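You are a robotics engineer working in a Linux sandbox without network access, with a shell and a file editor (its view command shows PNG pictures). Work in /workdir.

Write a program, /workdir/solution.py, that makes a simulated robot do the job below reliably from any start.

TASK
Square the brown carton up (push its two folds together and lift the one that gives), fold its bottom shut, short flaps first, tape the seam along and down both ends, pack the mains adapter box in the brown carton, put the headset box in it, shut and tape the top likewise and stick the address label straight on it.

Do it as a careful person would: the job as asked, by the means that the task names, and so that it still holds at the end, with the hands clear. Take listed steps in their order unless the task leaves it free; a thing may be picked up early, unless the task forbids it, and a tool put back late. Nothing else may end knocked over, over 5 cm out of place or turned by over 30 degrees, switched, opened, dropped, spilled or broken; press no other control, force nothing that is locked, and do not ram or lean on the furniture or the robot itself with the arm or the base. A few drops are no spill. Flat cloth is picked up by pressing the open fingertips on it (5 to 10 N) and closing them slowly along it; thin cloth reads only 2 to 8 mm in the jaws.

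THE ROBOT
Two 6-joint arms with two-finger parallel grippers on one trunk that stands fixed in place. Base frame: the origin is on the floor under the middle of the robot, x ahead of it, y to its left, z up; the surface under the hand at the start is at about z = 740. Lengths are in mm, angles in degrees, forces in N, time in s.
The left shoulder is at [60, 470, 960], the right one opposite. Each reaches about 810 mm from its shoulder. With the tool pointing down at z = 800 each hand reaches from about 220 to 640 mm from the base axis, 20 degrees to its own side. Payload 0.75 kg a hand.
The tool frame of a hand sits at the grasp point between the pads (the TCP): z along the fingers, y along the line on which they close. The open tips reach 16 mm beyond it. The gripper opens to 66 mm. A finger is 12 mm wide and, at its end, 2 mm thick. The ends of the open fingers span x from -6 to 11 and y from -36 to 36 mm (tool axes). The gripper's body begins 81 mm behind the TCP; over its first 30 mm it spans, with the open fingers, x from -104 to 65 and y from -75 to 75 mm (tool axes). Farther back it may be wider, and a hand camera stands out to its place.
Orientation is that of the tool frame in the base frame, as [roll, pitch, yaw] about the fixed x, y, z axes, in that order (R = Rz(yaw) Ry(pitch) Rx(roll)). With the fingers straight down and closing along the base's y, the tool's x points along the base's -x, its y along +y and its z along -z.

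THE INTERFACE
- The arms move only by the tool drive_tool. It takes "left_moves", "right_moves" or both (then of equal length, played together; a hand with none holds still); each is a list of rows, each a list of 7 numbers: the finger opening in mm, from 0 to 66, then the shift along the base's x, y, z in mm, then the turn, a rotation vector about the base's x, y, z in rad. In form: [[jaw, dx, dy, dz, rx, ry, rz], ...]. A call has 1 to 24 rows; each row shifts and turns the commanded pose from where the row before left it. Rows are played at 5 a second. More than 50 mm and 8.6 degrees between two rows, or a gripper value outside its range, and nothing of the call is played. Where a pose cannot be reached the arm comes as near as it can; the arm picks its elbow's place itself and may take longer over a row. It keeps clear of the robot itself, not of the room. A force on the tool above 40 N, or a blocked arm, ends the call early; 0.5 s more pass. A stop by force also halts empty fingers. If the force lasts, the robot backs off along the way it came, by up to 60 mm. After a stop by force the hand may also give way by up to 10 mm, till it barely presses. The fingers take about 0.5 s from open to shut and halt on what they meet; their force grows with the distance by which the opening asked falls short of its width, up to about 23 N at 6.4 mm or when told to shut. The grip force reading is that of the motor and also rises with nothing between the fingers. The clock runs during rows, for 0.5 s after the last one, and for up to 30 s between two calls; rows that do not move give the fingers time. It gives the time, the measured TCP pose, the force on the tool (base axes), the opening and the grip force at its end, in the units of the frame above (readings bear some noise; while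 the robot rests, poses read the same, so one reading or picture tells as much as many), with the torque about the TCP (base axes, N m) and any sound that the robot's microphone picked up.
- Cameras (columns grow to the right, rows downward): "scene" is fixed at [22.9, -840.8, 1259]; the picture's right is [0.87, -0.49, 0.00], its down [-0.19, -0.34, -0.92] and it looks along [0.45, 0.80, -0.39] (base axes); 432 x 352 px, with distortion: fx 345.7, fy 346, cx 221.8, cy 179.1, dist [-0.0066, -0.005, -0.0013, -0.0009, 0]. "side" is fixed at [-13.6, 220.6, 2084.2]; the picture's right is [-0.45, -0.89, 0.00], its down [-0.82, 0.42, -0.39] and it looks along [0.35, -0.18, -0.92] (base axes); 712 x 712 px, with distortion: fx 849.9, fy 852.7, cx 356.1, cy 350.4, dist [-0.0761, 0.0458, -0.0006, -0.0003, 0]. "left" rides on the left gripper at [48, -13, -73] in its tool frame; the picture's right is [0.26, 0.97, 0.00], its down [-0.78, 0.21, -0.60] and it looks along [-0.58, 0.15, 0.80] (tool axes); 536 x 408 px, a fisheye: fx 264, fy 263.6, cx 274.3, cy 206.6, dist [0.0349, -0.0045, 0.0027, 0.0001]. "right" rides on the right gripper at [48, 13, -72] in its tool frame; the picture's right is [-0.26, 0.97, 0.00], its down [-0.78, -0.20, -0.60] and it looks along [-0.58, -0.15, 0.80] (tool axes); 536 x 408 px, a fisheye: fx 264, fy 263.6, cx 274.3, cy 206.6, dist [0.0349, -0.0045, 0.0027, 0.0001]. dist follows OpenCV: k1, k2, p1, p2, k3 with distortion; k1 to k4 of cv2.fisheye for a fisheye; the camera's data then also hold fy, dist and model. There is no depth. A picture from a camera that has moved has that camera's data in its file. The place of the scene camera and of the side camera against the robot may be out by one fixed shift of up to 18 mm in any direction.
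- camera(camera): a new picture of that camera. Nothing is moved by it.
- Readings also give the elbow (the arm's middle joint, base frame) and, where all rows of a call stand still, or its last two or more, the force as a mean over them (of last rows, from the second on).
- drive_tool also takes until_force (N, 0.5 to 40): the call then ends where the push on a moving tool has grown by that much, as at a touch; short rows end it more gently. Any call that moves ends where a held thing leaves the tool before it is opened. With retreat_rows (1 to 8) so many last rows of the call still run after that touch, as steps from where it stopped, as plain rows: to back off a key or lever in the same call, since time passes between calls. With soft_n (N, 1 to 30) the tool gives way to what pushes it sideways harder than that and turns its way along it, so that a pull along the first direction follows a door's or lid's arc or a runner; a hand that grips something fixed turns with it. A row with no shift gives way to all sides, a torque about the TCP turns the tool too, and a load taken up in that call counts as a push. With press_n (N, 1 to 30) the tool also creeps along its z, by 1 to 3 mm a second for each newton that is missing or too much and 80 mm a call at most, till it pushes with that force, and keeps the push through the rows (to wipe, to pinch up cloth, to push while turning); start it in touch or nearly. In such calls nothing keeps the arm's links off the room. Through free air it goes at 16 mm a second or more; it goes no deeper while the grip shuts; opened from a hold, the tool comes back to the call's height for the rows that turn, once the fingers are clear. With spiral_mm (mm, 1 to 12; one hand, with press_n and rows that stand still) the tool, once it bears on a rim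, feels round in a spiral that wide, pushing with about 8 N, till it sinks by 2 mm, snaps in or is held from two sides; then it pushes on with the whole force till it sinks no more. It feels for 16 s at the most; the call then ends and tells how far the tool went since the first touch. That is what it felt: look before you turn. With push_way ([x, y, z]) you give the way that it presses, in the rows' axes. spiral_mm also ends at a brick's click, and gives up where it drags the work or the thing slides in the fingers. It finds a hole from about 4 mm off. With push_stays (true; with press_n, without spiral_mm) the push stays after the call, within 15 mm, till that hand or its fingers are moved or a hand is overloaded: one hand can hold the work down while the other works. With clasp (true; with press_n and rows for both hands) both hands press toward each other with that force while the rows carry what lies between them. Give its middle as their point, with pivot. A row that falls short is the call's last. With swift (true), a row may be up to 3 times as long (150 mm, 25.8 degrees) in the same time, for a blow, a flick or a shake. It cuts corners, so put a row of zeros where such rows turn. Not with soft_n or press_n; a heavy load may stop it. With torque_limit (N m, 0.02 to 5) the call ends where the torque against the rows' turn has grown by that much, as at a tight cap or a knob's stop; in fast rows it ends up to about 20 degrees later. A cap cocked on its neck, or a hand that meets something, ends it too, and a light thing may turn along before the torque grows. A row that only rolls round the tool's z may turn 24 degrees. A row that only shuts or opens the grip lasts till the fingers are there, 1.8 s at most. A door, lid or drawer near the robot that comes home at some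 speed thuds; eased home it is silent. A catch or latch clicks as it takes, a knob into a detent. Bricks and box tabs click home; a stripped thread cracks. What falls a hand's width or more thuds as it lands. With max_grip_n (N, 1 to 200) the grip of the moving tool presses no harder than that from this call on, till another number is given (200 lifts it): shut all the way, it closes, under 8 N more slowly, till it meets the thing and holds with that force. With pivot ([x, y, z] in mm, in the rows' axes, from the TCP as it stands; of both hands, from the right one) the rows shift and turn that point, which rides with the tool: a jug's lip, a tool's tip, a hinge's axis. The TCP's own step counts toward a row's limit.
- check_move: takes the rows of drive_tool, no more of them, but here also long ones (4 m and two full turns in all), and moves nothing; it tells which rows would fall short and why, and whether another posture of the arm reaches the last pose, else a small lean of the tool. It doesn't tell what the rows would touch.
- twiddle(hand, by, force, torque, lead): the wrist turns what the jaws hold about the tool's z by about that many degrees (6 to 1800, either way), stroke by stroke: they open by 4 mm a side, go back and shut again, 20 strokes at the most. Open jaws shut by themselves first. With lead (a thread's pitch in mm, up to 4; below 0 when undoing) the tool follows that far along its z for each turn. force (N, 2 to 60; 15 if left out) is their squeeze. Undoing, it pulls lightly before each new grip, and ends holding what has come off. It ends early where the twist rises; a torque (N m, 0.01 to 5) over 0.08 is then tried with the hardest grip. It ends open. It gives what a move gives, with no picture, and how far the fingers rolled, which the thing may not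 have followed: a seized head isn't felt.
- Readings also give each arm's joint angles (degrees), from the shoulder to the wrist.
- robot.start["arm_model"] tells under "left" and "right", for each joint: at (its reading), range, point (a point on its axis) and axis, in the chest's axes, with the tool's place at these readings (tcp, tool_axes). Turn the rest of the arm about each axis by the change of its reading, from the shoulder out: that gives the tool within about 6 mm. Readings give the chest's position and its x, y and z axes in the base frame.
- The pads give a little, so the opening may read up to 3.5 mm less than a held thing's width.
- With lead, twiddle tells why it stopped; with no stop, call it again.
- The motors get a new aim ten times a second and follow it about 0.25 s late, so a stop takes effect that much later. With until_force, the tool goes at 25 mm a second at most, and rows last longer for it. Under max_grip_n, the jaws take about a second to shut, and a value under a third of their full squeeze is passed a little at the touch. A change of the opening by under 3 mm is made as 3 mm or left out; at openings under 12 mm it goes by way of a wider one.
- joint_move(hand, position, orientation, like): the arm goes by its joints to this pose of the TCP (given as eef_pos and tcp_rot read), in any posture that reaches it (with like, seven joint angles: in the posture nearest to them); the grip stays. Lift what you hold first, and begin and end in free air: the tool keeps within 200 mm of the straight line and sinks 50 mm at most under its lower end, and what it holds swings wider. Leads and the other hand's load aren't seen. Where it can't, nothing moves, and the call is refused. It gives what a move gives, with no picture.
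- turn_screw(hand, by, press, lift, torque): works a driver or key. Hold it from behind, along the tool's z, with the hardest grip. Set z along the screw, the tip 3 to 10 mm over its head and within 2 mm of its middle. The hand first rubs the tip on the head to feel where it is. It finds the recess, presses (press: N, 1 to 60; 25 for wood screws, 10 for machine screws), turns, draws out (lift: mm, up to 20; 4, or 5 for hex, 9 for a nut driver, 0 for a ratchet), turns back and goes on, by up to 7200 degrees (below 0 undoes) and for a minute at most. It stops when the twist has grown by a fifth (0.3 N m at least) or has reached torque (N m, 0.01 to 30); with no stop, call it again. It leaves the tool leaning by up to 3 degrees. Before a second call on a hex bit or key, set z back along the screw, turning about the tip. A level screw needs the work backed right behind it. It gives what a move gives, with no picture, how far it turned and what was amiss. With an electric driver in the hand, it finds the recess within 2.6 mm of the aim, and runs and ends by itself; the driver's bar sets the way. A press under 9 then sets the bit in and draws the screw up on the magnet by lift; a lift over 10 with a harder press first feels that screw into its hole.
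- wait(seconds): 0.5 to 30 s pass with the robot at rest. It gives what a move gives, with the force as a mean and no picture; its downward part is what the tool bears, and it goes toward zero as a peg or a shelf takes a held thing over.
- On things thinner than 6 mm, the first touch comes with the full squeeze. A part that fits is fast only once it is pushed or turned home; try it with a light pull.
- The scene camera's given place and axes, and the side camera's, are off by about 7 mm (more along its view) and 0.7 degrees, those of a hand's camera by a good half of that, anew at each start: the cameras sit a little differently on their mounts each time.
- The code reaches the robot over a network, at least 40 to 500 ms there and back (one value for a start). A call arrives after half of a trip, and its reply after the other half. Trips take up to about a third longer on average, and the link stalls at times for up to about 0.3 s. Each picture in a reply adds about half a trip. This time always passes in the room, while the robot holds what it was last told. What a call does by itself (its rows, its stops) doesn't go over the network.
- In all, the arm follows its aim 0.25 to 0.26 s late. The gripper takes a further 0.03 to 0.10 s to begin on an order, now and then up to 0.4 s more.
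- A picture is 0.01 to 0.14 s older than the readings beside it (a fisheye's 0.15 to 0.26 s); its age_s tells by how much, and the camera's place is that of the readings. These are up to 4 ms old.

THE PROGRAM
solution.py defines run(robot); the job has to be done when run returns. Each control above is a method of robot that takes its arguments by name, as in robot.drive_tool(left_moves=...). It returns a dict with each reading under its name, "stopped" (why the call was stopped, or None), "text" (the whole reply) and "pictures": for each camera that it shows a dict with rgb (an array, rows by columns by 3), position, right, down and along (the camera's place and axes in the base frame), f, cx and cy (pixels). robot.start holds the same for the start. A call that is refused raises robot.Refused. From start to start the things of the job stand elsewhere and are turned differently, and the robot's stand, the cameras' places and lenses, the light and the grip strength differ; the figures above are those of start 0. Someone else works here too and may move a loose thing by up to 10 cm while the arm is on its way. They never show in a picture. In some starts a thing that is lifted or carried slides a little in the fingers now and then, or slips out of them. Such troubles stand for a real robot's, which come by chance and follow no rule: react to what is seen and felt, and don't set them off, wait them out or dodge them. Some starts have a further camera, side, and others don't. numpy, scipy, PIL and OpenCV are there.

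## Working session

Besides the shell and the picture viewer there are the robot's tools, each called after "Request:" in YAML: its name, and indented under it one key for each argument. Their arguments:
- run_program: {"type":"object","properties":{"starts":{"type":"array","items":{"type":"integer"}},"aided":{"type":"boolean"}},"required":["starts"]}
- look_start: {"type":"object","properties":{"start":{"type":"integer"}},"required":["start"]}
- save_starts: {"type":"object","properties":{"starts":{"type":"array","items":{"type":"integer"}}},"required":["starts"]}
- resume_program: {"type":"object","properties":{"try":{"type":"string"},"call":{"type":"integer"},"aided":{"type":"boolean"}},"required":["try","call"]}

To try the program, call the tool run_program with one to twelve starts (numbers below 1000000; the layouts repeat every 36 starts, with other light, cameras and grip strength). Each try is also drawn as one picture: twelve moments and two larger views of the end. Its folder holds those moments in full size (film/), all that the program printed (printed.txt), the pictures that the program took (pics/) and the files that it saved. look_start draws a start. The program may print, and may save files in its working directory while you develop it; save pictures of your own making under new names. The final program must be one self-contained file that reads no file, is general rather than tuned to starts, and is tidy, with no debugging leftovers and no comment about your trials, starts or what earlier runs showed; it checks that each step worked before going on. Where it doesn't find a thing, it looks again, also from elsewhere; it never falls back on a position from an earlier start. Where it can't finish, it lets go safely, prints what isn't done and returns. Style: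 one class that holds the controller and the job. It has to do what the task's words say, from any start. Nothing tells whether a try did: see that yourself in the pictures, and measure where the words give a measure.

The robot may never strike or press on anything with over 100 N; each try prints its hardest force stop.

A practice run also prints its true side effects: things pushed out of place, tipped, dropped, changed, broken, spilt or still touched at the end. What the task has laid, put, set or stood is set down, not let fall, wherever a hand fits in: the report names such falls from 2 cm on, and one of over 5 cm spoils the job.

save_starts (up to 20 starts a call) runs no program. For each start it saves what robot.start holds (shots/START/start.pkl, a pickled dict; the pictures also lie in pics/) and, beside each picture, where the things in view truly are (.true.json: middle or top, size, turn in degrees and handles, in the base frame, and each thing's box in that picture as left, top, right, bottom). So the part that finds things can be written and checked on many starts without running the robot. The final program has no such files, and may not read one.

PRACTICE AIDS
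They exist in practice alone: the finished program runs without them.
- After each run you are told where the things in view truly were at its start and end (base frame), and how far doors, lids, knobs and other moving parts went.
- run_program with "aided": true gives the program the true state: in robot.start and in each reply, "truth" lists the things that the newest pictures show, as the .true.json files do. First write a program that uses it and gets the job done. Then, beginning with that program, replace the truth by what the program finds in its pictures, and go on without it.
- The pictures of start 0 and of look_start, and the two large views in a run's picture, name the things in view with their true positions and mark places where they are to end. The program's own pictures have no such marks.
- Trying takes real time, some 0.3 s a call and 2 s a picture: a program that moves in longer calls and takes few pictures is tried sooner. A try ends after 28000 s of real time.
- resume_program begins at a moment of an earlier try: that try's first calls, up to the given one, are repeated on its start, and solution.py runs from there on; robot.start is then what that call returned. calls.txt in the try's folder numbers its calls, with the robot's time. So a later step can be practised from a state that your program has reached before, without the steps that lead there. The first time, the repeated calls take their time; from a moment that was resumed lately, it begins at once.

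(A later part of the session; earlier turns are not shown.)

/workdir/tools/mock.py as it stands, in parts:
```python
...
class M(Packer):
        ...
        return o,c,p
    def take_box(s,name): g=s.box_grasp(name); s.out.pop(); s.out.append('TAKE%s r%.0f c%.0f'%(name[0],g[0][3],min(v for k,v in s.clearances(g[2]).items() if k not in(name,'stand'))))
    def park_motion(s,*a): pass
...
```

```bash
cd /workdir; grep -n "take_box" tools/mock.py; sed -i 's/def take_box(s,name)/def take_box(s,name,behind)/; s/def take_box(s,n)/def take_box(s,n,behind)/' tools/mock.py; grep -n "box_grasp" tools/mock.py; cat tools/mock.py | cut -c1-260 | head -50
```

```text
23:    def take_box(s,name): g=s.box_grasp(name); s.out.pop(); s.out.append('TAKE%s r%.0f c%.0f'%(name[0],g[0][3],min(v for k,v in s.clearances(g[2]).items() if k not in(name,'stand'))))
23:    def take_box(s,name,behind): g=s.box_grasp(name); s.out.pop(); s.out.append('TAKE%s r%.0f c%.0f'%(name[0],g[0][3],min(v for k,v in s.clearances(g[2]).items() if k not in(name,'stand'))))
"""offline rehearsal of the plan on the 36 layouts"""
import sys; sys.path.insert(0,'/workdir/tools')
from rep import *
LOUD=os.environ.get('LOUD'); LAY=pickle.load(open('/workdir/tools/layouts.pkl','rb'))
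class M(Packer):
    loud=False
    def imagine(s,hand,w,like):
        if s.loud and s.depth==1:
            q,sl=s.solve(hand,*w[:3],like); st=sl+max(0,6-s.margin(hand,q))+.7*max(0,11-abs(q[4])); r={n[:9]:round(r) for n,r in s.clearances(s.hand_points(hand,q,w[3])).items() if r<(3 if n=='stand' else 15) and n not in BOXES}
            if st>2 or r: print('   ',[(f.name,f.lineno) for f in traceback.extract_stack() if f.filename.endswith('main.py') and f.name not in('move','swing','both','push','roll')][-1],hand,q.round(),'slack',sl,r)
        super().imagine(hand,w,like)
    depth=0
    def rehearse(s,*a,**k):
        s.depth+=1
        try: return super().rehearse(*a,**k)
        finally: s.depth-=1
    def choose(s,options,motion,dislike=lambda o:0,**k):
        o,c,p=super().choose(options,motion,dislike,**k)
        if s.trial is None:
            s.loud=LOUD; s.rehearse(lambda:motion(o),**k); s.loud=False; own=c-dislike(o)
            s.out.append('%s%s%s'%(motion.__qualname__.split('.')[1][5:7] if 'motion' in motion.__name__ else motion.__name__[:2].replace('<l','P'),','.join('%.0f'%x for x in np.ravel(o)),' !%.0f%s'%(own,{n[:4]:round(r) for n,r in s.clearances(p).items() if r<
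        return o,c,p
    def take_box(s,name,behind): g=s.box_grasp(name); s.out.pop(); s.out.append('TAKE%s r%.0f c%.0f'%(name[0],g[0][3],min(v for k,v in s.clearances(g[2]).items() if k not in(name,'stand'))))
    def park_motion(s,*a): pass
def mock(n):
    st=pickle.load(open('/workdir/shots/%d/start.pkl'%n,'rb'))
    class R: start=st; Refused=RuntimeError
    s=M(R()); s.out=[]; L=LAY[n]; T={k.replace('brown ',''):v for k,v in L['T'].items()}; s.edge=L['edge']; s.things=true_things(T); f=true_flat(T); s.assume(np.r_[f,2],None)
    if GUN not in s.things: s.things[GUN]=vec(s.edge+240,L["end"]-850,10)
    s.backdrop=np.where(abs(YS-f[1])<230,s.edge+430,1000.)
    c=(grid(XS,YS)-f[:2])@rot(Z,f[2])[:2,:2]
    s.bare=(XS[:,None]>s.edge)&(YS<L['end']-5)&(XS[:,None]<np.minimum(s.backdrop,s.edge+560))&~(np.abs(c)<(190,130)).all(1).reshape(len(XS),-1)
    return s
if __name__=='__main__':
    for n in map(int,sys.argv[1:]) if sys.argv[1:] else range(36):
        s=mock(n); t=time.process_time()
        try: s.clear_the_way()
        except RuntimeError as e: s.out.append('FAIL '+str(e)[:20])
        print(n,'%.0fs'%(time.process_time()-t),' '.join(s.out).replace("'",''),flush=True)
```

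```bash
cd /workdir; sed -i "23s/.*/    def take_box(s,name,behind): g=s.box_grasp(name,behind); s.out.pop(); s.out.append('TAKE%s r%.0f'%(name[0],g[3]))/" tools/mock.py; timeout 500 python3 tools/mock.py 0 22 2>&1 | tail -8 | cut -c1-250
```

```text
0 6s bo345,-95,-48 pa345,-70,-82 op-80,0,0,0 to375,-95,-48 st360,-150 P300,300,-69 TAKEm r0
22 18s bo363,-95,-48 !6 pa363,-70,-90 !11 op-40,160,0,0 !8 to363,-120,-48 st378,-60 !8 P480,220,-3 TAKEm r0 P580,200,63 TAKEh r18
```

Request:
run_program:
  starts: [107,74,72,93,103,95,78,86,130,140,141,142]
  aided: true

```text
start 107: the program ran to its end; ended at 191 s after 86 calls; force stops 4, the hardest at 57 N; side effects: mo label is still touched; picture: runs/091_start107/film.png
truly, at the start (base frame, mm): brown carton middle [280.0, -78.0, 742.0], turned -63.0 degrees; mains adapter box middle [240.0, 166.0, 758.0], turned 102.0 degrees; brown carton inside top [240.0, -98.0, 818.0], turned -63.0 degrees; headset box middle [332.0, 241.0, 756.0], turned -96.0 degrees; address label middle [426.0, 222.0, 815.0], turned -81.0 degrees; brown carton front top flap middle [359.0, -37.0, 742.0], turned to 0.0 degrees (shut 90.0, open 0.0); brown carton left top flap middle [339.0, -8.0, 748.0], turned to 0.0 degrees (shut 90.0, open 0.0); brown carton left wall middle [264.0, -47.0, 748.0], turned to 2.0 degrees (shut 90.0, open 0.0); brown carton back wall middle [349.0, -211.0, 751.0], turned to 178.0 degrees (shut 90.0, open 0.0); brown carton back top flap middle [428.0, -170.0, 751.0], turned to 0.0 degrees (shut 90.0, open 0.0); brown carton front bottom flap middle [201.0, -119.0, 742.0], turned to 0.0 degrees (shut 90.0, open 0.0); brown carton left bottom flap middle [188.0, -86.0, 748.0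], turned to 0.0 degrees (shut 90.0, open 0.0); brown carton back bottom flap middle [270.0, -252.0, 751.0], turned to 0.0 degrees (shut 90.0, open 0.0); label feeder middle [452.0, 226.0, 777.0], turned -81.0 degrees; leaflet middle [672.0, -54.0, 873.0], turned -87.0 degrees; blue tape gun middle [361.0, -417.0, 769.0], turned 9.0 degrees
truly, at the end (base frame, mm): brown carton middle [280.0, -78.0, 742.0], turned -63.0 degrees; mains adapter box middle [361.0, 347.0, 758.0], turned -47.0 degrees; brown carton inside top [240.0, -98.0, 818.0], turned -63.0 degrees; headset box middle [332.0, 241.0, 756.0], turned -96.0 degrees; address label middle [426.0, 222.0, 815.0], turned -80.0 degrees; label feeder middle [452.0, 226.0, 777.0], turned -80.0 degrees; brown carton left top flap middle [339.0, -8.0, 748.0], turned to 0.0 degrees (shut 90.0, open 0.0); brown carton back bottom flap middle [270.0, -252.0, 751.0], turned to 0.0 degrees (shut 90.0, open 0.0); brown carton front top flap middle [359.0, -37.0, 742.0], turned to 0.0 degrees (shut 90.0, open 0.0); brown carton back wall middle [349.0, -211.0, 751.0], turned to 178.0 degrees (shut 90.0, open 0.0); brown carton left wall middle [264.0, -47.0, 748.0], turned to 2.0 degrees (shut 90.0, open 0.0); blue tape gun middle [361.0, -417.0, 769.0], turned 9.0 degrees; brown carton front bottom flap middle [201.0, -119.0, 742.0], turned to 0.0 degrees (shut 90.0, open 0.0); brown carton left bottom flap middle [188.0, -86.0, 748.0], turned to 0.0 degrees (shut 90.0, open 0.0); brown carton back top flap middle [428.0, -170.0, 751.0], turned to 0.0 degrees (shut 90.0, open 0.0); leaflet middle [672.0, -54.0, 873.0], turned -87.0 degrees
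truly, parts that move: brown carton front top flap turns from 90 (shut) to 0 (open) degrees: 0 at the start, 0 to 0 on the way, 0 at the end; brown carton left top flap turns from 90 (shut) to 0 (open) degrees: 0 at the start, 0 to 0 on the way, 0 at the end; brown carton left wall turns from 90 (shut) to 0 (open) degrees: 2 at the start, 2 to 2 on the way, 2 at the end; brown carton back wall turns from 90 (shut) to 0 (open) degrees: 178 at the start, 178 to 178 on the way, 178 at the end; brown carton back top flap turns from 90 (shut) to 0 (open) degrees: 0 at the start, 0 to 0 on the way, 0 at the end; brown carton front bottom flap turns from 90 (shut) to 0 (open) degrees: 0 at the start, 0 to 0 on the way, 0 at the end; brown carton left bottom flap turns from 90 (shut) to 0 (open) degrees: 0 at the start, 0 to 0 on the way, 0 at the end; brown carton back bottom flap turns from 90 (shut) to 0 (open) degrees: 0 at the start, 0 to 0 on the way, 0 at the end
FAIL make room RuntimeError('a move was cut short (stopped in row 3 (left hand): the force on the tool passed its limit at 47 N (the re
FAIL make room RuntimeError('a move was cut short (stopped in row 3 (left hand): the force on the tool passed its limit at 48 N (the re
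FAIL make room RuntimeError('a move was cut short (stopped in row 3 (left hand): the force on the tool passed its limit at 57 N (the re
FAIL make room RuntimeError('a move was cut short (stopped in row 3 (left hand): the force on the tool passed its limit at 50 N (the re
given up

start 74: the program ran to its end; ended at 941 s after 526 calls; force stops 0; side effects: none; picture: runs/091_start74/film.png
truly, at the start (base frame, mm): brown carton middle [318.0, -258.0, 742.0], turned -81.0 degrees; mains adapter box middle [375.0, 17.0, 758.0], turned -13.0 degrees; brown carton inside top [274.0, -265.0, 818.0], turned -81.0 degrees; headset box middle [279.0, 167.0, 756.0], turned 136.0 degrees; address label middle [496.0, 68.0, 815.0], turned -108.0 degrees; brown carton back wall middle [342.0, -406.0, 751.0], turned to 178.0 degrees (shut 90.0, open 0.0); label feeder middle [521.0, 60.0, 777.0], turned -108.0 degrees; brown carton back bottom flap middle [255.0, -421.0, 751.0], turned to 0.0 degrees (shut 90.0, open 0.0); brown carton back top flap middle [430.0, -392.0, 751.0], turned to 0.0 degrees (shut 90.0, open 0.0); brown carton left wall middle [312.0, -224.0, 748.0], turned to 2.0 degrees (shut 90.0, open 0.0); brown carton front bottom flap middle [230.0, -273.0, 742.0], turned to 0.0 degrees (shut 90.0, open 0.0); brown carton front top flap middle [406.0, -244.0, 742.0], turned to 0.0 degrees (shut 90.0, open 0.0); brown carton left bottom flap middle [229.0, -237.0, 748.0], turned to 0.0 degrees (shut 90.0, open 0.0); brown carton left top flap middle [396.0, -210.0, 748.0], turned to 0.0 degrees (shut 90.0, open 0.0); blue tape gun middle [404.0, -627.0, 769.0], turned -10.0 degrees; leaflet middle [701.0, -319.0, 873.0], turned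 -85.0 degrees
truly, at the end (base frame, mm): brown carton middle [392.0, -24.0, 792.0], turned -38.0 degrees; mains adapter box middle [380.0, -118.0, 765.0], turned -37.0 degrees; brown carton inside top [344.0, -85.0, 748.0], turned -38.0 degrees; headset box middle [297.0, -53.0, 763.0], turned -36.0 degrees; address label middle [325.0, -108.0, 845.0], turned -128.0 degrees; brown carton back top flap middle [316.0, -112.0, 843.0], turned to 90.2 degrees (shut 90.0, open 0.0); brown carton right top flap middle [401.0, -127.0, 839.0], turned to 89.9 degrees (shut 90.0, open 0.0); brown carton back wall middle [293.0, -142.0, 792.0], turned to 87.9 degrees (shut 90.0, open 0.0); brown carton right wall middle [430.0, -152.0, 792.0], turned to 92.1 degrees (shut 90.0, open 0.0); brown carton front top flap middle [368.0, -54.0, 843.0], turned to 90.2 degrees (shut 90.0, open 0.0); brown carton left top flap middle [283.0, -39.0, 839.0], turned to 89.9 degrees (shut 90.0, open 0.0); brown carton back bottom flap middle [316.0, -112.0, 742.0], turned to 90.0 degrees (shut 90.0, open 0.0); brown carton left wall middle [254.0, -14.0, 792.0], turned to 92.1 degrees (shut 90.0, open 0.0); brown carton front bottom flap middle [368.0, -54.0, 742.0], turned to 90.0 degrees (shut 90.0, open 0.0); brown carton left bottom flap middle [283.0, -39.0, 745.0], turned to 89.7 degrees (shut 90.0, open 0.0); label feeder middle [521.0, 60.0, 777.0], turned -108.0 degrees
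truly, parts that move: brown carton back wall turns from 90 (shut) to 0 (open) degrees: 178 at the start, 49.7 to 178 on the way, 87.9 at the end; brown carton back bottom flap turns from 90 (shut) to 0 (open) degrees: 0 at the start, -0.4 to 90.3 on the way, 90 at the end; brown carton back top flap turns from 90 (shut) to 0 (open) degrees: 0 at the start, -14.5 to 90.3 on the way, 90.2 at the end; brown carton left wall turns from 90 (shut) to 0 (open) degrees: 2 at the start, 2 to 130.3 on the way, 92.1 at the end; brown carton front bottom flap turns from 90 (shut) to 0 (open) degrees: 0 at the start, -5.3 to 90.3 on the way, 90 at the end; brown carton front top flap turns from 90 (shut) to 0 (open) degrees: 0 at the start, -10.8 to 90.3 on the way, 90.2 at the end; brown carton left bottom flap turns from 90 (shut) to 0 (open) degrees: 0 at the start, -0.2 to 104.3 on the way, 89.7 at the end; brown carton left top flap turns from 90 (shut) to 0 (open) degrees: 0 at the start, 0 to 111 on the way, 89.9 at the end
The job is done.

start 72: the program ran to its end; ended at 523 s after 346 calls; force stops 0; side effects: none; picture: runs/091_start72/film.png
truly, at the start (base frame, mm): brown carton middle [471.0, -62.0, 742.0], turned -88.0 degrees; mains adapter box middle [308.0, 115.0, 758.0], turned 91.0 degrees; brown carton inside top [427.0, -63.0, 818.0], turned -88.0 degrees; headset box middle [404.0, 240.0, 756.0], turned 153.0 degrees; address label middle [583.0, 140.0, 815.0], turned -76.0 degrees; brown carton front bottom flap middle [383.0, -65.0, 742.0], turned to 0.0 degrees (shut 90.0, open 0.0); brown carton left bottom flap middle [385.0, -30.0, 748.0], turned to 0.0 degrees (shut 90.0, open 0.0); brown carton back bottom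 flap middle [389.0, -215.0, 751.0], turned to 0.0 degrees (shut 90.0, open 0.0); brown carton right bottom flap middle [394.0, -250.0, 744.0], turned to -0.0 degrees (shut 90.0, open 0.0); brown carton left wall middle [470.0, -27.0, 748.0], turned to 2.0 degrees (shut 90.0, open 0.0); brown carton back wall middle [478.0, -211.0, 751.0], turned to 178.0 degrees (shut 90.0, open 0.0); label feeder middle [608.0, 146.0, 777.0], turned -76.0 degrees; brown carton right wall middle [479.0, -247.0, 744.0], turned to 2.0 degrees (shut 90.0, open 0.0); brown carton left top flap middle [555.0, -23.0, 748.0], turned to 0.0 degrees (shut 90.0, open 0.0); brown carton front top flap middle [560.0, -58.0, 742.0], turned to 0.0 degrees (shut 90.0, open 0.0); brown carton back top flap middle [566.0, -208.0, 751.0], turned to 0.0 degrees (shut 90.0, open 0.0)
truly, at the end (base frame, mm): brown carton middle [309.0, -84.0, 742.0], turned -92.0 degrees; mains adapter box middle [302.0, 304.0, 758.0], turned 178.0 degrees; brown carton inside top [265.0, -82.0, 818.0], turned -92.0 degrees; headset box middle [404.0, 240.0, 756.0], turned 153.0 degrees; address label middle [583.0, 140.0, 815.0], turned -76.0 degrees; brown carton back wall middle [309.0, -78.0, 895.0], turned to 87.9 degrees (shut 90.0, open 0.0); brown carton back top flap middle [398.0, -81.0, 895.0], turned to 0.1 degrees (shut 90.0, open 0.0); brown carton back bottom flap middle [259.0, -76.0, 857.0], turned to 90.1 degrees (shut 90.0, open 0.0); brown carton left bottom flap middle [265.0, -5.0, 820.0], turned to 89.8 degrees (shut 90.0, open 0.0); brown carton left wall middle [314.0, 31.0, 819.0], turned to 92.1 degrees (shut 90.0, open 0.0); brown carton right top flap middle [390.0, -196.0, 819.0], turned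 to -1.1 degrees (shut 90.0, open 0.0); brown carton right bottom flap middle [260.0, -153.0, 817.0], turned to 89.8 degrees (shut 90.0, open 0.0); brown carton front bottom flap middle [259.0, -82.0, 780.0], turned to 90.1 degrees (shut 90.0, open 0.0); brown carton left top flap middle [398.0, 28.0, 819.0], turned to 0.0 degrees (shut 90.0, open 0.0); brown carton right wall middle [305.0, -192.0, 819.0], turned to 92.1 degrees (shut 90.0, open 0.0); brown carton front top flap middle [398.0, -87.0, 743.0], turned to 1.2 degrees (shut 90.0, open 0.0)
truly, parts that move: brown carton front bottom flap turns from 90 (shut) to 0 (open) degrees: 0 at the start, -13.6 to 90.3 on the way, 90.1 at the end; brown carton left bottom flap turns from 90 (shut) to 0 (open) degrees: 0 at the start, -0.5 to 102.1 on the way, 89.8 at the end; brown carton back bottom flap turns from 90 (shut) to 0 (open) degrees: 0 at the start, -0.2 to 90.3 on the way, 90.1 at the end; brown carton right bottom flap turns from 90 (shut) to 0 (open) degrees: -0 at the start, -0.1 to 104.8 on the way, 89.8 at the end; brown carton left wall turns from 90 (shut) to 0 (open) degrees: 2 at the start, 2 to 135 on the way, 92.1 at the end; brown carton back wall turns from 90 (shut) to 0 (open) degrees: 178 at the start, 45 to 178 on the way, 87.9 at the end; brown carton right wall turns from 90 (shut) to 0 (open) degrees: 2 at the start, 2 to 135 on the way, 92.1 at the end; brown carton left top flap turns from 90 (shut) to 0 (open) degrees: 0 at the start, 0 to 0 on the way, 0 at the end
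FAIL turn the carton over RuntimeError('the carton does not look as it should')
FAIL spread its top flaps RuntimeError('the carton does not look as it should')
FAIL recover RuntimeError('the carton does not look as it should')
FAIL spread its top flaps RuntimeError('the carton has moved')
given up

start 93: the program ran to its end; ended at 598 s after 351 calls; force stops 0; side effects: none; picture: runs/091_start93/film.png
truly, at the start (base frame, mm): brown carton middle [332.0, -115.0, 742.0], turned -52.0 degrees; mains adapter box middle [267.0, 100.0, 758.0], turned 13.0 degrees; brown carton inside top [297.0, -142.0, 818.0], turned -52.0 degrees; headset box middle [315.0, 214.0, 756.0], turned 143.0 degrees; address label middle [446.0, 229.0, 815.0], turned -109.0 degrees; brown carton back wall middle [425.0, -232.0, 751.0], turned to 178.0 degrees (shut 90.0, open 0.0); brown carton right wall middle [447.0, -260.0, 744.0], turned to 2.0 degrees (shut 90.0, open 0.0); brown carton back bottom flap middle [355.0, -287.0, 751.0], turned to 0.0 degrees (shut 90.0, open 0.0); brown carton back top flap middle [495.0, -177.0, 751.0], turned to 0.0 degrees (shut 90.0, open 0.0); brown carton right bottom flap middle [380.0, -312.0, 744.0], turned to -0.0 degrees (shut 90.0, open 0.0); brown carton right top flap middle [513.0, -207.0, 744.0], turned to -0.0 degrees (shut 90.0, open 0.0); brown carton front bottom flap middle [262.0, -170.0, 742.0], turned to 0.0 degrees (shut 90.0, open 0.0); brown carton left wall middle [310.0, -87.0, 748.0], turned to 2.0 degrees (shut 90.0, open 0.0); brown carton front top flap middle [401.0, -59.0, 742.0], turned to 0.0 degrees (shut 90.0, open 0.0); brown carton left bottom flap middle [243.0, -140.0, 748.0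], turned to 0.0 degrees (shut 90.0, open 0.0); brown carton left top flap middle [377.0, -34.0, 748.0], turned to 0.0 degrees (shut 90.0, open 0.0)
truly, at the end (base frame, mm): brown carton middle [317.0, -81.0, 742.0], turned -80.0 degrees; mains adapter box middle [324.0, 324.0, 758.0], turned 178.0 degrees; brown carton inside top [273.0, -89.0, 818.0], turned -80.0 degrees; headset box middle [562.0, 323.0, 756.0], turned 178.0 degrees; address label middle [446.0, 229.0, 815.0], turned -109.0 degrees; brown carton back wall middle [316.0, -77.0, 895.0], turned to 88.3 degrees (shut 90.0, open 0.0); brown carton back top flap middle [403.0, -61.0, 894.0], turned to 1.5 degrees (shut 90.0, open 0.0); brown carton back bottom flap middle [266.0, -86.0, 857.0], turned to 90.0 degrees (shut 90.0, open 0.0); brown carton left bottom flap middle [257.0, -15.0, 820.0], turned to 89.7 degrees (shut 90.0, open 0.0); brown carton right top flap middle [420.0, -174.0, 819.0], turned to -0.9 degrees (shut 90.0, open 0.0); brown carton left wall middle [296.0, 31.0, 819.0], turned to 91.7 degrees (shut 90.0, open 0.0); brown carton right wall middle [337.0, -189.0, 819.0], turned to 91.7 degrees (shut 90.0, open 0.0); brown carton right bottom flap middle [284.0, -160.0, 817.0], turned to 89.7 degrees (shut 90.0, open 0.0); brown carton front bottom flap middle [267.0, -90.0, 780.0], turned to 90.0 degrees (shut 90.0, open 0.0); brown carton left top flap middle [379.0, 46.0, 819.0], turned to 0.0 degrees (shut 90.0, open 0.0); brown carton front top flap middle [404.0, -65.0, 743.0], turned to 1.3 degrees (shut 90.0, open 0.0)
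truly, parts that move: brown carton back wall turns from 90 (shut) to 0 (open) degrees: 178 at the start, 45 to 178 on the way, 88.3 at the end; brown carton right wall turns from 90 (shut) to 0 (open) degrees: 2 at the start, 2 to 135 on the way, 91.7 at the end; brown carton back bottom flap turns from 90 (shut) to 0 (open) degrees: 0 at the start, -0.3 to 90.3 on the way, 90 at the end; brown carton back top flap turns from 90 (shut) to 0 (open) degrees: 0 at the start, -1.4 to 4.8 on the way, 1.5 at the end; brown carton right bottom flap turns from 90 (shut) to 0 (open) degrees: -0 at the start, -0.1 to 107.4 on the way, 89.7 at the end; brown carton right top flap turns from 90 (shut) to 0 (open) degrees: -0 at the start, -1.5 to -0 on the way, -0.9 at the end; brown carton front bottom flap turns from 90 (shut) to 0 (open) degrees: 0 at the start, -15.2 to 90.3 on the way, 90 at the end; brown carton left wall turns from 90 (shut) to 0 (open) degrees: 2 at the start, 2 to 135 on the way, 91.7 at the end
FAIL turn the carton over RuntimeError('the carton does not look as it should')
FAIL spread its top flaps RuntimeError('the carton does not look as it should')
FAIL recover RuntimeError('the carton does not look as it should')
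FAIL spread its top flaps RuntimeError('the carton has moved')
given up

start 103: the program ran to its end; ended at 1225 s after 730 calls; force stops 0; side effects: none; picture: runs/091_start103/film.png
truly, at the start (base frame, mm): brown carton middle [470.0, -58.0, 742.0], turned -83.0 degrees; mains adapter box middle [414.0, 166.0, 758.0], turned 102.0 degrees; brown carton inside top [426.0, -63.0, 818.0], turned -83.0 degrees; headset box middle [563.0, 151.0, 756.0], turned 61.0 degrees; address label middle [690.0, 247.0, 815.0], turned -77.0 degrees; brown carton left bottom flap middle [382.0, -33.0, 748.0], turned to 0.0 degrees (shut 90.0, open 0.0); brown carton front bottom flap middle [382.0, -68.0, 742.0], turned to 0.0 degrees (shut 90.0, open 0.0); brown carton back bottom flap middle [400.0, -217.0, 751.0], turned to 0.0 degrees (shut 90.0, open 0.0); brown carton left wall middle [466.0, -23.0, 748.0], turned to 2.0 degrees (shut 90.0, open 0.0); brown carton right bottom flap middle [408.0, -251.0, 744.0], turned to -0.0 degrees (shut 90.0, open 0.0); brown carton back wall middle [488.0, -207.0, 751.0], turned to 178.0 degrees (shut 90.0, open 0.0); label feeder middle [716.0, 253.0, 777.0], turned -77.0 degrees; brown carton right wall middle [492.0, -242.0, 744.0], turned to 2.0 degrees (shut 90.0, open 0.0); brown carton left top flap middle [551.0, -13.0, 748.0], turned to 0.0 degrees (shut 90.0, open 0.0); brown carton front top flap middle [559.0, -47.0, 742.0], turned to 0.0 degrees (shut 90.0, open 0.0); brown carton back top flap middle [576.0, -196.0, 751.0], turned to 0.0 degrees (shut 90.0, open 0.0)
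truly, at the end (base frame, mm): brown carton middle [515.0, -41.0, 792.0], turned -40.0 degrees; address label middle [448.0, -124.0, 845.0], turned -130.0 degrees; brown carton back top flap middle [438.0, -127.0, 843.0], turned to 90.1 degrees (shut 90.0, open 0.0); brown carton back wall middle [413.0, -157.0, 792.0], turned to 88.4 degrees (shut 90.0, open 0.0); brown carton right top flap middle [521.0, -145.0, 839.0], turned to 89.9 degrees (shut 90.0, open 0.0); brown carton left top flap middle [406.0, -53.0, 839.0], turned to 89.9 degrees (shut 90.0, open 0.0); brown carton front top flap middle [490.0, -71.0, 843.0], turned to 90.2 degrees (shut 90.0, open 0.0); brown carton right wall middle [550.0, -170.0, 792.0], turned to 91.6 degrees (shut 90.0, open 0.0); brown carton left wall middle [378.0, -28.0, 792.0], turned to 91.6 degrees (shut 90.0, open 0.0); blue tape gun middle [557.0, -446.0, 769.0], turned 29.0 degrees
truly, parts that move: brown carton left bottom flap turns from 90 (shut) to 0 (open) degrees: 0 at the start, -5.9 to 98.6 on the way, 89.7 at the end; brown carton front bottom flap turns from 90 (shut) to 0 (open) degrees: 0 at the start, -9 to 90.3 on the way, 90 at the end; brown carton back bottom flap turns from 90 (shut) to 0 (open) degrees: 0 at the start, 0 to 90.3 on the way, 90 at the end; brown carton left wall turns from 90 (shut) to 0 (open) degrees: 2 at the start, 2 to 132.7 on the way, 91.6 at the end; brown carton right bottom flap turns from 90 (shut) to 0 (open) degrees: -0 at the start, -0 to 101.2 on the way, 89.7 at the end; brown carton back wall turns from 90 (shut) to 0 (open) degrees: 178 at the start, 47.3 to 178 on the way, 88.4 at the end; brown carton right wall turns from 90 (shut) to 0 (open) degrees: 2 at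 the start, 2 to 132.7 on the way, 91.6 at the end; brown carton left top flap turns from 90 (shut) to 0 (open) degrees: 0 at the start, 0 to 104.5 on the way, 89.9 at the end
FAIL pack the mains adapter box RuntimeError('a move was cut short (stopped in row 13 (left hand): the held thing left the tool; the commanded pose is n
FAIL shut and tape the top RuntimeError('the roller does not meet the carton')
FAIL shut and tape the top RuntimeError('the tape does not run along the seam and down both ends')
The job is done.

start 95: the program ran to its end; ended at 592 s after 363 calls; force stops 0; side effects: none; picture: runs/091_start95/film.png
truly, at the start (base frame, mm): brown carton middle [365.0, -171.0, 742.0], turned -50.0 degrees; mains adapter box middle [310.0, 62.0, 758.0], turned 65.0 degrees; brown carton inside top [331.0, -199.0, 818.0], turned -50.0 degrees; headset box middle [433.0, 92.0, 756.0], turned 99.0 degrees; address label middle [547.0, 19.0, 815.0], turned -88.0 degrees; brown carton back wall middle [462.0, -285.0, 751.0], turned to 178.0 degrees (shut 90.0, open 0.0); brown carton back bottom flap middle [394.0, -342.0, 751.0], turned to 0.0 degrees (shut 90.0, open 0.0); brown carton right wall middle [485.0, -312.0, 744.0], turned to 2.0 degrees (shut 90.0, open 0.0); brown carton right bottom flap middle [420.0, -367.0, 744.0], turned to -0.0 degrees (shut 90.0, open 0.0); brown carton back top flap middle [530.0, -228.0, 751.0], turned to 0.0 degrees (shut 90.0, open 0.0); brown carton right top flap middle [549.0, -257.0, 744.0], turned to -0.0 degrees (shut 90.0, open 0.0); brown carton front bottom flap middle [297.0, -228.0, 742.0], turned to 0.0 degrees (shut 90.0, open 0.0); brown carton left wall middle [343.0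, -144.0, 748.0], turned to 2.0 degrees (shut 90.0, open 0.0); brown carton left bottom flap middle [278.0, -198.0, 748.0], turned to 0.0 degrees (shut 90.0, open 0.0); brown carton front top flap middle [433.0, -113.0, 742.0], turned to 0.0 degrees (shut 90.0, open 0.0); brown carton left top flap middle [407.0, -89.0, 748.0], turned to 0.0 degrees (shut 90.0, open 0.0)
truly, at the end (base frame, mm): brown carton middle [308.0, -41.0, 742.0], turned -92.0 degrees; mains adapter box middle [466.0, 206.0, 758.0], turned 89.0 degrees; headset box middle [548.0, 172.0, 756.0], turned 64.0 degrees; address label middle [547.0, 19.0, 815.0], turned -88.0 degrees; brown carton back wall middle [308.0, -37.0, 895.0], turned to 88.3 degrees (shut 90.0, open 0.0); brown carton back top flap middle [397.0, -40.0, 895.0], turned to 0.4 degrees (shut 90.0, open 0.0); brown carton back bottom flap middle [257.0, -35.0, 857.0], turned to 90.0 degrees (shut 90.0, open 0.0); brown carton left bottom flap middle [263.0, 36.0, 820.0], turned to 89.8 degrees (shut 90.0, open 0.0); brown carton left wall middle [311.0, 73.0, 819.0], turned to 91.7 degrees (shut 90.0, open 0.0); brown carton right top flap middle [389.0, -154.0, 819.0], turned to -1.1 degrees (shut 90.0, open 0.0); brown carton left top flap middle [396.0, 70.0, 819.0], turned to -0.0 degrees (shut 90.0, open 0.0); brown carton right bottom flap middle [259.0, -111.0, 817.0], turned to 89.8 degrees (shut 90.0, open 0.0); brown carton front bottom flap middle [257.0, -40.0, 780.0], turned to 90.1 degrees (shut 90.0, open 0.0); brown carton right wall middle [304.0, -151.0, 819.0], turned to 91.7 degrees (shut 90.0, open 0.0); brown carton front top flap middle [397.0, -44.0, 742.0], turned to 0.9 degrees (shut 90.0, open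 0.0); label feeder middle [573.0, 20.0, 777.0], turned -88.0 degrees
truly, parts that move: brown carton back wall turns from 90 (shut) to 0 (open) degrees: 178 at the start, 45 to 178 on the way, 88.3 at the end; brown carton back bottom flap turns from 90 (shut) to 0 (open) degrees: 0 at the start, -0.9 to 90.4 on the way, 90 at the end; brown carton right wall turns from 90 (shut) to 0 (open) degrees: 2 at the start, 2 to 135 on the way, 91.7 at the end; brown carton right bottom flap turns from 90 (shut) to 0 (open) degrees: -0 at the start, -0.1 to 108.8 on the way, 89.8 at the end; brown carton back top flap turns from 90 (shut) to 0 (open) degrees: 0 at the start, -0.8 to 4.2 on the way, 0.4 at the end; brown carton right top flap turns from 90 (shut) to 0 (open) degrees: -0 at the start, -1.5 to -0 on the way, -1.1 at the end; brown carton front bottom flap turns from 90 (shut) to 0 (open) degrees: 0 at the start, -8.2 to 90.3 on the way, 90.1 at the end; brown carton left wall turns from 90 (shut) to 0 (open) degrees: 2 at the start, 2 to 135 on the way, 91.7 at the end
FAIL turn the carton over RuntimeError('the carton does not look as it should')
FAIL spread its top flaps RuntimeError('the carton does not look as it should')
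FAIL recover RuntimeError('the carton does not look as it should')
FAIL spread its top flaps RuntimeError('the carton has moved')
given up

start 78: the program ran to its end; ended at 588 s after 300 calls; force stops 0; side effects: none; picture: runs/091_start78/film.png
truly, at the start (base frame, mm): brown carton middle [446.0, -60.0, 742.0], turned -84.0 degrees; mains adapter box middle [310.0, 222.0, 758.0], turned -129.0 degrees; brown carton inside top [401.0, -65.0, 818.0], turned -84.0 degrees; headset box middle [339.0, 109.0, 756.0], turned 15.0 degrees; address label middle [471.0, 153.0, 815.0], turned -108.0 degrees; label feeder middle [495.0, 145.0, 777.0], turned -108.0 degrees; brown carton left bottom flap middle [358.0, -34.0, 748.0], turned to 0.0 degrees (shut 90.0, open 0.0); brown carton front bottom flap middle [357.0, -69.0, 742.0], turned to 0.0 degrees (shut 90.0, open 0.0); brown carton left wall middle [442.0, -26.0, 748.0], turned to 2.0 degrees (shut 90.0, open 0.0); brown carton back bottom flap middle [372.0, -218.0, 751.0], turned to 0.0 degrees (shut 90.0, open 0.0); brown carton back wall middle [460.0, -210.0, 751.0], turned to 178.0 degrees (shut 90.0, open 0.0); brown carton left top flap middle [527.0, -17.0, 748.0], turned to 0.0 degrees (shut 90.0, open 0.0); brown carton front top flap middle [534.0, -52.0, 742.0], turned to 0.0 degrees (shut 90.0, open 0.0); brown carton back top flap middle [549.0, -201.0, 751.0], turned to 0.0 degrees (shut 90.0, open 0.0); blue tape gun middle [372.0, -422.0, 769.0], turned 10.0 degrees; leaflet middle [745.0, -6.0, 873.0], turned -96.0 degrees
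truly, at the end (base frame, mm): brown carton middle [334.0, -37.0, 742.0], turned -52.0 degrees; mains adapter box middle [359.0, 302.0, 758.0], turned -25.0 degrees; brown carton inside top [299.0, -64.0, 818.0], turned -52.0 degrees; headset box middle [262.0, 339.0, 756.0], turned -25.0 degrees; address label middle [471.0, 153.0, 815.0], turned -108.0 degrees; brown carton right wall middle [447.0, -183.0, 744.0], turned to 2.0 degrees (shut 90.0, open 0.0); brown carton left wall middle [312.0, -9.0, 748.0], turned to 2.0 degrees (shut 90.0, open 0.0); brown carton left top flap middle [380.0, 43.0, 748.0], turned to -0.1 degrees (shut 90.0, open 0.0); brown carton right bottom flap middle [380.0, -235.0, 744.0], turned to 0.1 degrees (shut 90.0, open 0.0); brown carton right top flap middle [514.0, -131.0, 744.0], turned to 0.1 degrees (shut 90.0, open 0.0); brown carton back wall middle [426.0, -155.0, 751.0], turned to 178.0 degrees (shut 90.0, open 0.0); brown carton left bottom flap middle [245.0, -61.0, 748.0], turned to -0.2 degrees (shut 90.0, open 0.0); brown carton front top flap middle [404.0, 17.0, 742.0], turned to 0.3 degrees (shut 90.0, open 0.0); brown carton back bottom flap middle [355.0, -210.0, 751.0], turned to 0.3 degrees (shut 90.0, open 0.0); brown carton back top flap middle [496.0, -101.0, 751.0], turned to 0.3 degrees (shut 90.0, open 0.0); brown carton front bottom flap middle [264.0, -91.0, 742.0], turned to 0.5 degrees (shut 90.0, open 0.0)
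truly, parts that move: brown carton left bottom flap turns from 90 (shut) to 0 (open) degrees: 0 at the start, -1.1 to 0.1 on the way, -0.2 at the end; brown carton front bottom flap turns from 90 (shut) to 0 (open) degrees: 0 at the start, 0 to 1.1 on the way, 0.5 at the end; brown carton left wall turns from 90 (shut) to 0 (open) degrees: 2 at the start, 2 to 2.7 on the way, 2 at the end; brown carton back bottom flap turns from 90 (shut) to 0 (open) degrees: 0 at the start, -1.2 to 4.1 on the way, 0.3 at the end; brown carton back wall turns from 90 (shut) to 0 (open) degrees: 178 at the start, 177.3 to 178 on the way, 178 at the end; brown carton left top flap turns from 90 (shut) to 0 (open) degrees: 0 at the start, -0.1 to 0.1 on the way, -0.1 at the end; brown carton front top flap turns from 90 (shut) to 0 (open) degrees: 0 at the start, 0 to 0.4 on the way, 0.3 at the end; brown carton back top flap turns from 90 (shut) to 0 (open) degrees: 0 at the start, 0 to 0.3 on the way, 0.3 at the end
FAIL open the carton RuntimeError('the walls have not parted')
FAIL open the carton RuntimeError('the walls have not parted')
FAIL open the carton RuntimeError('a move was cut short (left hand out of reach, approached as far as the arm can)')
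FAIL open the carton RuntimeError('a move was cut short (left hand out of reach, approached as far as the arm can)')
given up

start 86: the program ran to its end; ended at 1035 s after 567 calls; force stops 0; side effects: none; picture: runs/091_start86/film.png
truly, at the start (base frame, mm): brown carton middle [335.0, -227.0, 742.0], turned -102.0 degrees; mains adapter box middle [387.0, 124.0, 758.0], turned -84.0 degrees; brown carton inside top [292.0, -218.0, 818.0], turned -102.0 degrees; headset box middle [270.0, 43.0, 756.0], turned 168.0 degrees; address label middle [494.0, -21.0, 815.0], turned -104.0 degrees; brown carton back top flap middle [391.0, -392.0, 751.0], turned to 0.0 degrees (shut 90.0, open 0.0); brown carton front top flap middle [422.0, -246.0, 742.0], turned to 0.0 degrees (shut 90.0, open 0.0); brown carton left top flap middle [426.0, -211.0, 748.0], turned to 0.0 degrees (shut 90.0, open 0.0); label feeder middle [519.0, -28.0, 777.0], turned -104.0 degrees; brown carton back wall middle [304.0, -374.0, 751.0], turned to 178.0 degrees (shut 90.0, open 0.0); brown carton left wall middle [343.0, -193.0, 748.0], turned to 2.0 degrees (shut 90.0, open 0.0); leaflet middle [740.0, -379.0, 873.0], turned -98.0 degrees; brown carton left bottom flap middle [260.0, -176.0, 748.0], turned to 0.0 degrees (shut 90.0, open 0.0); brown carton back bottom flap middle [218.0, -356.0, 751.0], turned to 0.0 degrees (shut 90.0, open 0.0); brown carton front bottom flap middle [249.0, -209.0, 742.0], turned to 0.0 degrees (shut 90.0, open 0.0); blue tape gun middle [393.0, -618.0, 769.0], turned -15.0 degrees
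truly, at the end (base frame, mm): brown carton middle [403.0, -97.0, 792.0], turned -44.0 degrees; mains adapter box middle [381.0, -182.0, 765.0], turned -46.0 degrees; brown carton inside top [350.0, -152.0, 748.0], turned -44.0 degrees; headset box middle [302.0, -103.0, 763.0], turned 137.0 degrees; address label middle [305.0, -150.0, 845.0], turned -135.0 degrees; brown carton back top flap middle [319.0, -175.0, 843.0], turned to 90.2 degrees (shut 90.0, open 0.0); brown carton right top flap middle [401.0, -200.0, 839.0], turned to 89.9 degrees (shut 90.0, open 0.0); brown carton back wall middle [292.0, -203.0, 792.0], turned to 88.0 degrees (shut 90.0, open 0.0); brown carton front top flap middle [376.0, -124.0, 843.0], turned to 90.2 degrees (shut 90.0, open 0.0); brown carton left top flap middle [294.0, -99.0, 839.0], turned to 89.9 degrees (shut 90.0, open 0.0); brown carton right wall middle [428.0, -228.0, 792.0], turned to 92.0 degrees (shut 90.0, open 0.0); brown carton back bottom flap middle [319.0, -175.0, 742.0], turned to 90.0 degrees (shut 90.0, open 0.0); brown carton right bottom flap middle [401.0, -200.0, 745.0], turned to 89.7 degrees (shut 90.0, open 0.0); brown carton left wall middle [267.0, -72.0, 792.0], turned to 92.0 degrees (shut 90.0, open 0.0); brown carton front bottom flap middle [376.0, -124.0, 742.0], turned to 90.0 degrees (shut 90.0, open 0.0); brown carton left bottom flap middle [294.0, -99.0, 745.0], turned to 89.7 degrees (shut 90.0, open 0.0)
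truly, parts that move: brown carton back top flap turns from 90 (shut) to 0 (open) degrees: 0 at the start, -22.1 to 90.3 on the way, 90.2 at the end; brown carton front top flap turns from 90 (shut) to 0 (open) degrees: 0 at the start, -10.4 to 90.3 on the way, 90.2 at the end; brown carton left top flap turns from 90 (shut) to 0 (open) degrees: 0 at the start, -0.2 to 107.8 on the way, 89.9 at the end; brown carton back wall turns from 90 (shut) to 0 (open) degrees: 178 at the start, 45 to 178 on the way, 88 at the end; brown carton left wall turns from 90 (shut) to 0 (open) degrees: 2 at the start, 2 to 135 on the way, 92 at the end; brown carton left bottom flap turns from 90 (shut) to 0 (open) degrees: 0 at the start, -1.3 to 97.4 on the way, 89.7 at the end; brown carton back bottom flap turns from 90 (shut) to 0 (open) degrees: 0 at the start, 0 to 90.3 on the way, 90 at the end; brown carton front bottom flap turns from 90 (shut) to 0 (open) degrees: 0 at the start, -14.2 to 90.3 on the way, 90 at the end
FAIL pack the mains adapter box RuntimeError('the mains adapter box is not between the fingers')
The job is done.

start 130: the program ran to its end; ended at 1060 s after 668 calls; force stops 0; side effects: none; picture: runs/091_start130/film.png
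truly, at the start (base frame, mm): brown carton middle [394.0, -227.0, 742.0], turned -75.0 degrees; mains adapter box middle [349.0, 101.0, 758.0], turned 153.0 degrees; brown carton inside top [351.0, -238.0, 818.0], turned -75.0 degrees; headset box middle [454.0, -26.0, 756.0], turned -113.0 degrees; address label middle [570.0, 36.0, 815.0], turned -80.0 degrees; brown carton back wall middle [432.0, -372.0, 751.0], turned to 178.0 degrees (shut 90.0, open 0.0); brown carton right wall middle [442.0, -406.0, 744.0], turned to 2.0 degrees (shut 90.0, open 0.0); brown carton back top flap middle [518.0, -349.0, 751.0], turned to 0.0 degrees (shut 90.0, open 0.0); brown carton back bottom flap middle [347.0, -395.0, 751.0], turned to 0.0 degrees (shut 90.0, open 0.0); brown carton right bottom flap middle [359.0, -427.0, 744.0], turned to -0.0 degrees (shut 90.0, open 0.0); brown carton left wall middle [384.0, -193.0, 748.0], turned to 2.0 degrees (shut 90.0, open 0.0); brown carton front top flap middle [479.0, -204.0, 742.0], turned to 0.0 degrees (shut 90.0, open 0.0); brown carton front bottom flap middle [308.0, -250.0, 742.0], turned to 0.0 degrees (shut 90.0, open 0.0); blue tape gun middle [492.0, -560.0, 769.0], turned 24.0 degrees; brown carton left top flap middle [467.0, -171.0, 748.0], turned to 0.0 degrees (shut 90.0, open 0.0); brown carton left bottom flap middle [302.0, -215.0, 748.0], turned to 0.0 degrees (shut 90.0, open 0.0)
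truly, at the end (base frame, mm): brown carton middle [400.0, -66.0, 792.0], turned -41.0 degrees; address label middle [298.0, -122.0, 845.0], turned -133.0 degrees; brown carton back top flap middle [320.0, -149.0, 843.0], turned to 90.1 degrees (shut 90.0, open 0.0); brown carton right top flap middle [404.0, -169.0, 839.0], turned to 89.9 degrees (shut 90.0, open 0.0); brown carton back wall middle [295.0, -178.0, 792.0], turned to 88.2 degrees (shut 90.0, open 0.0); brown carton front top flap middle [375.0, -94.0, 843.0], turned to 90.2 degrees (shut 90.0, open 0.0); brown carton left top flap middle [291.0, -74.0, 839.0], turned to 89.9 degrees (shut 90.0, open 0.0); brown carton right wall middle [432.0, -196.0, 792.0], turned to 91.8 degrees (shut 90.0, open 0.0); brown carton back bottom flap middle [320.0, -149.0, 742.0], turned to 90.0 degrees (shut 90.0, open 0.0); brown carton left wall middle [263.0, -48.0, 792.0], turned to 91.8 degrees (shut 90.0, open 0.0); blue tape gun middle [516.0, -554.0, 769.0], turned 22.0 degrees
truly, parts that move: brown carton back wall turns from 90 (shut) to 0 (open) degrees: 178 at the start, 45 to 178 on the way, 88.2 at the end; brown carton right wall turns from 90 (shut) to 0 (open) degrees: 2 at the start, 2 to 135 on the way, 91.8 at the end; brown carton back top flap turns from 90 (shut) to 0 (open) degrees: 0 at the start, -22.2 to 90.3 on the way, 90.1 at the end; brown carton back bottom flap turns from 90 (shut) to 0 (open) degrees: 0 at the start, -0.6 to 90.3 on the way, 90 at the end; brown carton right bottom flap turns from 90 (shut) to 0 (open) degrees: -0 at the start, -0.7 to 104.1 on the way, 89.7 at the end; brown carton left wall turns from 90 (shut) to 0 (open) degrees: 2 at the start, 2 to 135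 on the way, 91.8 at the end; brown carton front top flap turns from 90 (shut) to 0 (open) degrees: 0 at the start, -10.1 to 90.3 on the way, 90.2 at the end; brown carton front bottom flap turns from 90 (shut) to 0 (open) degrees: 0 at the start, -13.6 to 90.3 on the way, 90 at the end
FAIL shut and tape the top RuntimeError('a move was cut short (stopped in row 16 (right hand): the held thing left the tool; the commanded pose is 
FAIL shut and tape the top RuntimeError('the tape does not run along the seam and down both ends')
The job is done.

start 140: the program ran to its end; ended at 833 s after 496 calls; force stops 0; side effects: none; picture: runs/091_start140/film.png
truly, at the start (base frame, mm): brown carton middle [475.0, -34.0, 742.0], turned -136.0 degrees; mains adapter box middle [359.0, 309.0, 758.0], turned 146.0 degrees; brown carton inside top [444.0, -2.0, 818.0], turned -136.0 degrees; headset box middle [400.0, 183.0, 756.0], turned 143.0 degrees; address label middle [521.0, 241.0, 815.0], turned -74.0 degrees; brown carton back bottom flap middle [306.0, -74.0, 751.0], turned to 0.0 degrees (shut 90.0, open 0.0); brown carton back wall middle [368.0, -138.0, 751.0], turned to 178.0 degrees (shut 90.0, open 0.0); brown carton right bottom flap middle [284.0, -102.0, 744.0], turned to -0.0 degrees (shut 90.0, open 0.0); brown carton front bottom flap middle [413.0, 30.0, 742.0], turned to 0.0 degrees (shut 90.0, open 0.0); brown carton left bottom flap middle [441.0, 52.0, 748.0], turned to 0.0 degrees (shut 90.0, open 0.0); brown carton back top flap middle [430.0, -202.0, 751.0], turned to 0.0 degrees (shut 90.0, open 0.0); brown carton left wall middle [501.0, -9.0, 748.0], turned to 2.0 degrees (shut 90.0, open 0.0); brown carton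 front top flap middle [537.0, -97.0, 742.0], turned to 0.0 degrees (shut 90.0, open 0.0); brown carton left top flap middle [560.0, -70.0, 748.0], turned to 0.0 degrees (shut 90.0, open 0.0); label feeder middle [546.0, 248.0, 777.0], turned -74.0 degrees; blue tape gun middle [516.0, -366.0, 769.0], turned 8.0 degrees
truly, at the end (base frame, mm): brown carton middle [437.0, -15.0, 792.0], turned -38.0 degrees; mains adapter box middle [426.0, -102.0, 765.0], turned 141.0 degrees; brown carton inside top [390.0, -75.0, 748.0], turned -38.0 degrees; headset box middle [341.0, -36.0, 763.0], turned 143.0 degrees; address label middle [374.0, -96.0, 845.0], turned -128.0 degrees; brown carton back top flap middle [365.0, -105.0, 843.0], turned to 90.2 degrees (shut 90.0, open 0.0); brown carton back wall middle [342.0, -135.0, 792.0], turned to 89.6 degrees (shut 90.0, open 0.0); brown carton right top flap middle [448.0, -120.0, 839.0], turned to 89.9 degrees (shut 90.0, open 0.0); brown carton left top flap middle [331.0, -30.0, 839.0], turned to 89.9 degrees (shut 90.0, open 0.0); brown carton front top flap middle [414.0, -45.0, 843.0], turned to 90.2 degrees (shut 90.0, open 0.0); brown carton right wall middle [478.0, -144.0, 792.0], turned to 90.4 degrees (shut 90.0, open 0.0); brown carton back bottom flap middle [365.0, -105.0, 742.0], turned to 90.0 degrees (shut 90.0, open 0.0); label feeder middle [546.0, 248.0, 777.0], turned -73.0 degrees; blue tape gun middle [521.0, -370.0, 769.0], turned 1.0 degrees; brown carton left wall middle [301.0, -6.0, 792.0], turned to 90.4 degrees (shut 90.0, open 0.0); brown carton left bottom flap middle [331.0, -30.0, 745.0], turned to 89.7 degrees (shut 90.0, open 0.0)
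truly, parts that move: brown carton back bottom flap turns from 90 (shut) to 0 (open) degrees: 0 at the start, 0 to 90.3 on the way, 90 at the end; brown carton back wall turns from 90 (shut) to 0 (open) degrees: 178 at the start, 59.9 to 178 on the way, 89.6 at the end; brown carton right bottom flap turns from 90 (shut) to 0 (open) degrees: -0 at the start, -0 to 105.4 on the way, 89.7 at the end; brown carton front bottom flap turns from 90 (shut) to 0 (open) degrees: 0 at the start, -8.7 to 90.3 on the way, 90 at the end; brown carton left bottom flap turns from 90 (shut) to 0 (open) degrees: 0 at the start, -0.1 to 105.8 on the way, 89.7 at the end; brown carton back top flap turns from 90 (shut) to 0 (open) degrees: 0 at the start, -16.7 to 90.3 on the way, 90.2 at the end; brown carton left wall turns from 90 (shut) to 0 (open) degrees: 2 at the start, 2 to 120.1 on the way, 90.4 at the end; brown carton front top flap turns from 90 (shut) to 0 (open) degrees: 0 at the start, -9.9 to 90.3 on the way, 90.2 at the end
The job is done.

start 141: the program ran to its end; ended at 1042 s after 498 calls; force stops 0; side effects: none; picture: runs/091_start141/film.png
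truly, at the start (base frame, mm): brown carton middle [402.0, -127.0, 742.0], turned -80.0 degrees; mains adapter box middle [415.0, 92.0, 758.0], turned 134.0 degrees; brown carton inside top [358.0, -135.0, 818.0], turned -80.0 degrees; headset box middle [352.0, 218.0, 756.0], turned -8.0 degrees; address label middle [594.0, 47.0, 815.0], turned -83.0 degrees; brown carton back wall middle [428.0, -274.0, 751.0], turned to 178.0 degrees (shut 90.0, open 0.0); brown carton back bottom flap middle [340.0, -290.0, 751.0], turned to 0.0 degrees (shut 90.0, open 0.0); brown carton right wall middle [434.0, -309.0, 744.0], turned to 2.0 degrees (shut 90.0, open 0.0); brown carton back top flap middle [515.0, -259.0, 751.0], turned to 0.0 degrees (shut 90.0, open 0.0); brown carton left wall middle [396.0, -92.0, 748.0], turned to 2.0 degrees (shut 90.0, open 0.0); brown carton right bottom flap middle [350.0, -324.0, 744.0], turned to -0.0 degrees (shut 90.0, open 0.0); brown carton front bottom flap middle [314.0, -142.0, 742.0], turned to 0.0 degrees (shut 90.0, open 0.0); brown carton right top flap middle [518.0, -294.0, 744.0], turned to -0.0 degrees (shut 90.0, open 0.0); brown carton front top flap middle [489.0, -111.0, 742.0], turned to 0.0 degrees (shut 90.0, open 0.0); brown carton left bottom flap middle [312.0, -107.0, 748.0], turned to 0.0 degrees (shut 90.0, open 0.0); brown carton left top flap middle [479.0, -77.0, 748.0], turned to 0.0 degrees (shut 90.0, open 0.0)
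truly, at the end (base frame, mm): brown carton middle [420.0, -41.0, 792.0], turned -44.0 degrees; mains adapter box middle [399.0, -125.0, 765.0], turned 133.0 degrees; brown carton inside top [367.0, -97.0, 748.0], turned -44.0 degrees; headset box middle [319.0, -52.0, 763.0], turned -40.0 degrees; address label middle [327.0, -101.0, 845.0], turned -134.0 degrees; brown carton back top flap middle [338.0, -122.0, 843.0], turned to 90.2 degrees (shut 90.0, open 0.0); brown carton right top flap middle [420.0, -146.0, 839.0], turned to 89.9 degrees (shut 90.0, open 0.0); brown carton back wall middle [311.0, -150.0, 792.0], turned to 88.5 degrees (shut 90.0, open 0.0); brown carton front top flap middle [394.0, -69.0, 843.0], turned to 90.2 degrees (shut 90.0, open 0.0); brown carton right wall middle [447.0, -173.0, 792.0], turned to 91.5 degrees (shut 90.0, open 0.0); brown carton left top flap middle [312.0, -46.0, 839.0], turned to 89.9 degrees (shut 90.0, open 0.0); brown carton back bottom flap middle [338.0, -122.0, 742.0], turned to 90.0 degrees (shut 90.0, open 0.0); brown carton left wall middle [285.0, -19.0, 792.0], turned to 91.5 degrees (shut 90.0, open 0.0); brown carton front bottom flap middle [394.0, -69.0, 742.0], turned to 90.0 degrees (shut 90.0, open 0.0); brown carton left bottom flap middle [312.0, -46.0, 745.0], turned to 89.7 degrees (shut 90.0, open 0.0); blue tape gun middle [450.0, -519.0, 769.0], turned -17.0 degrees
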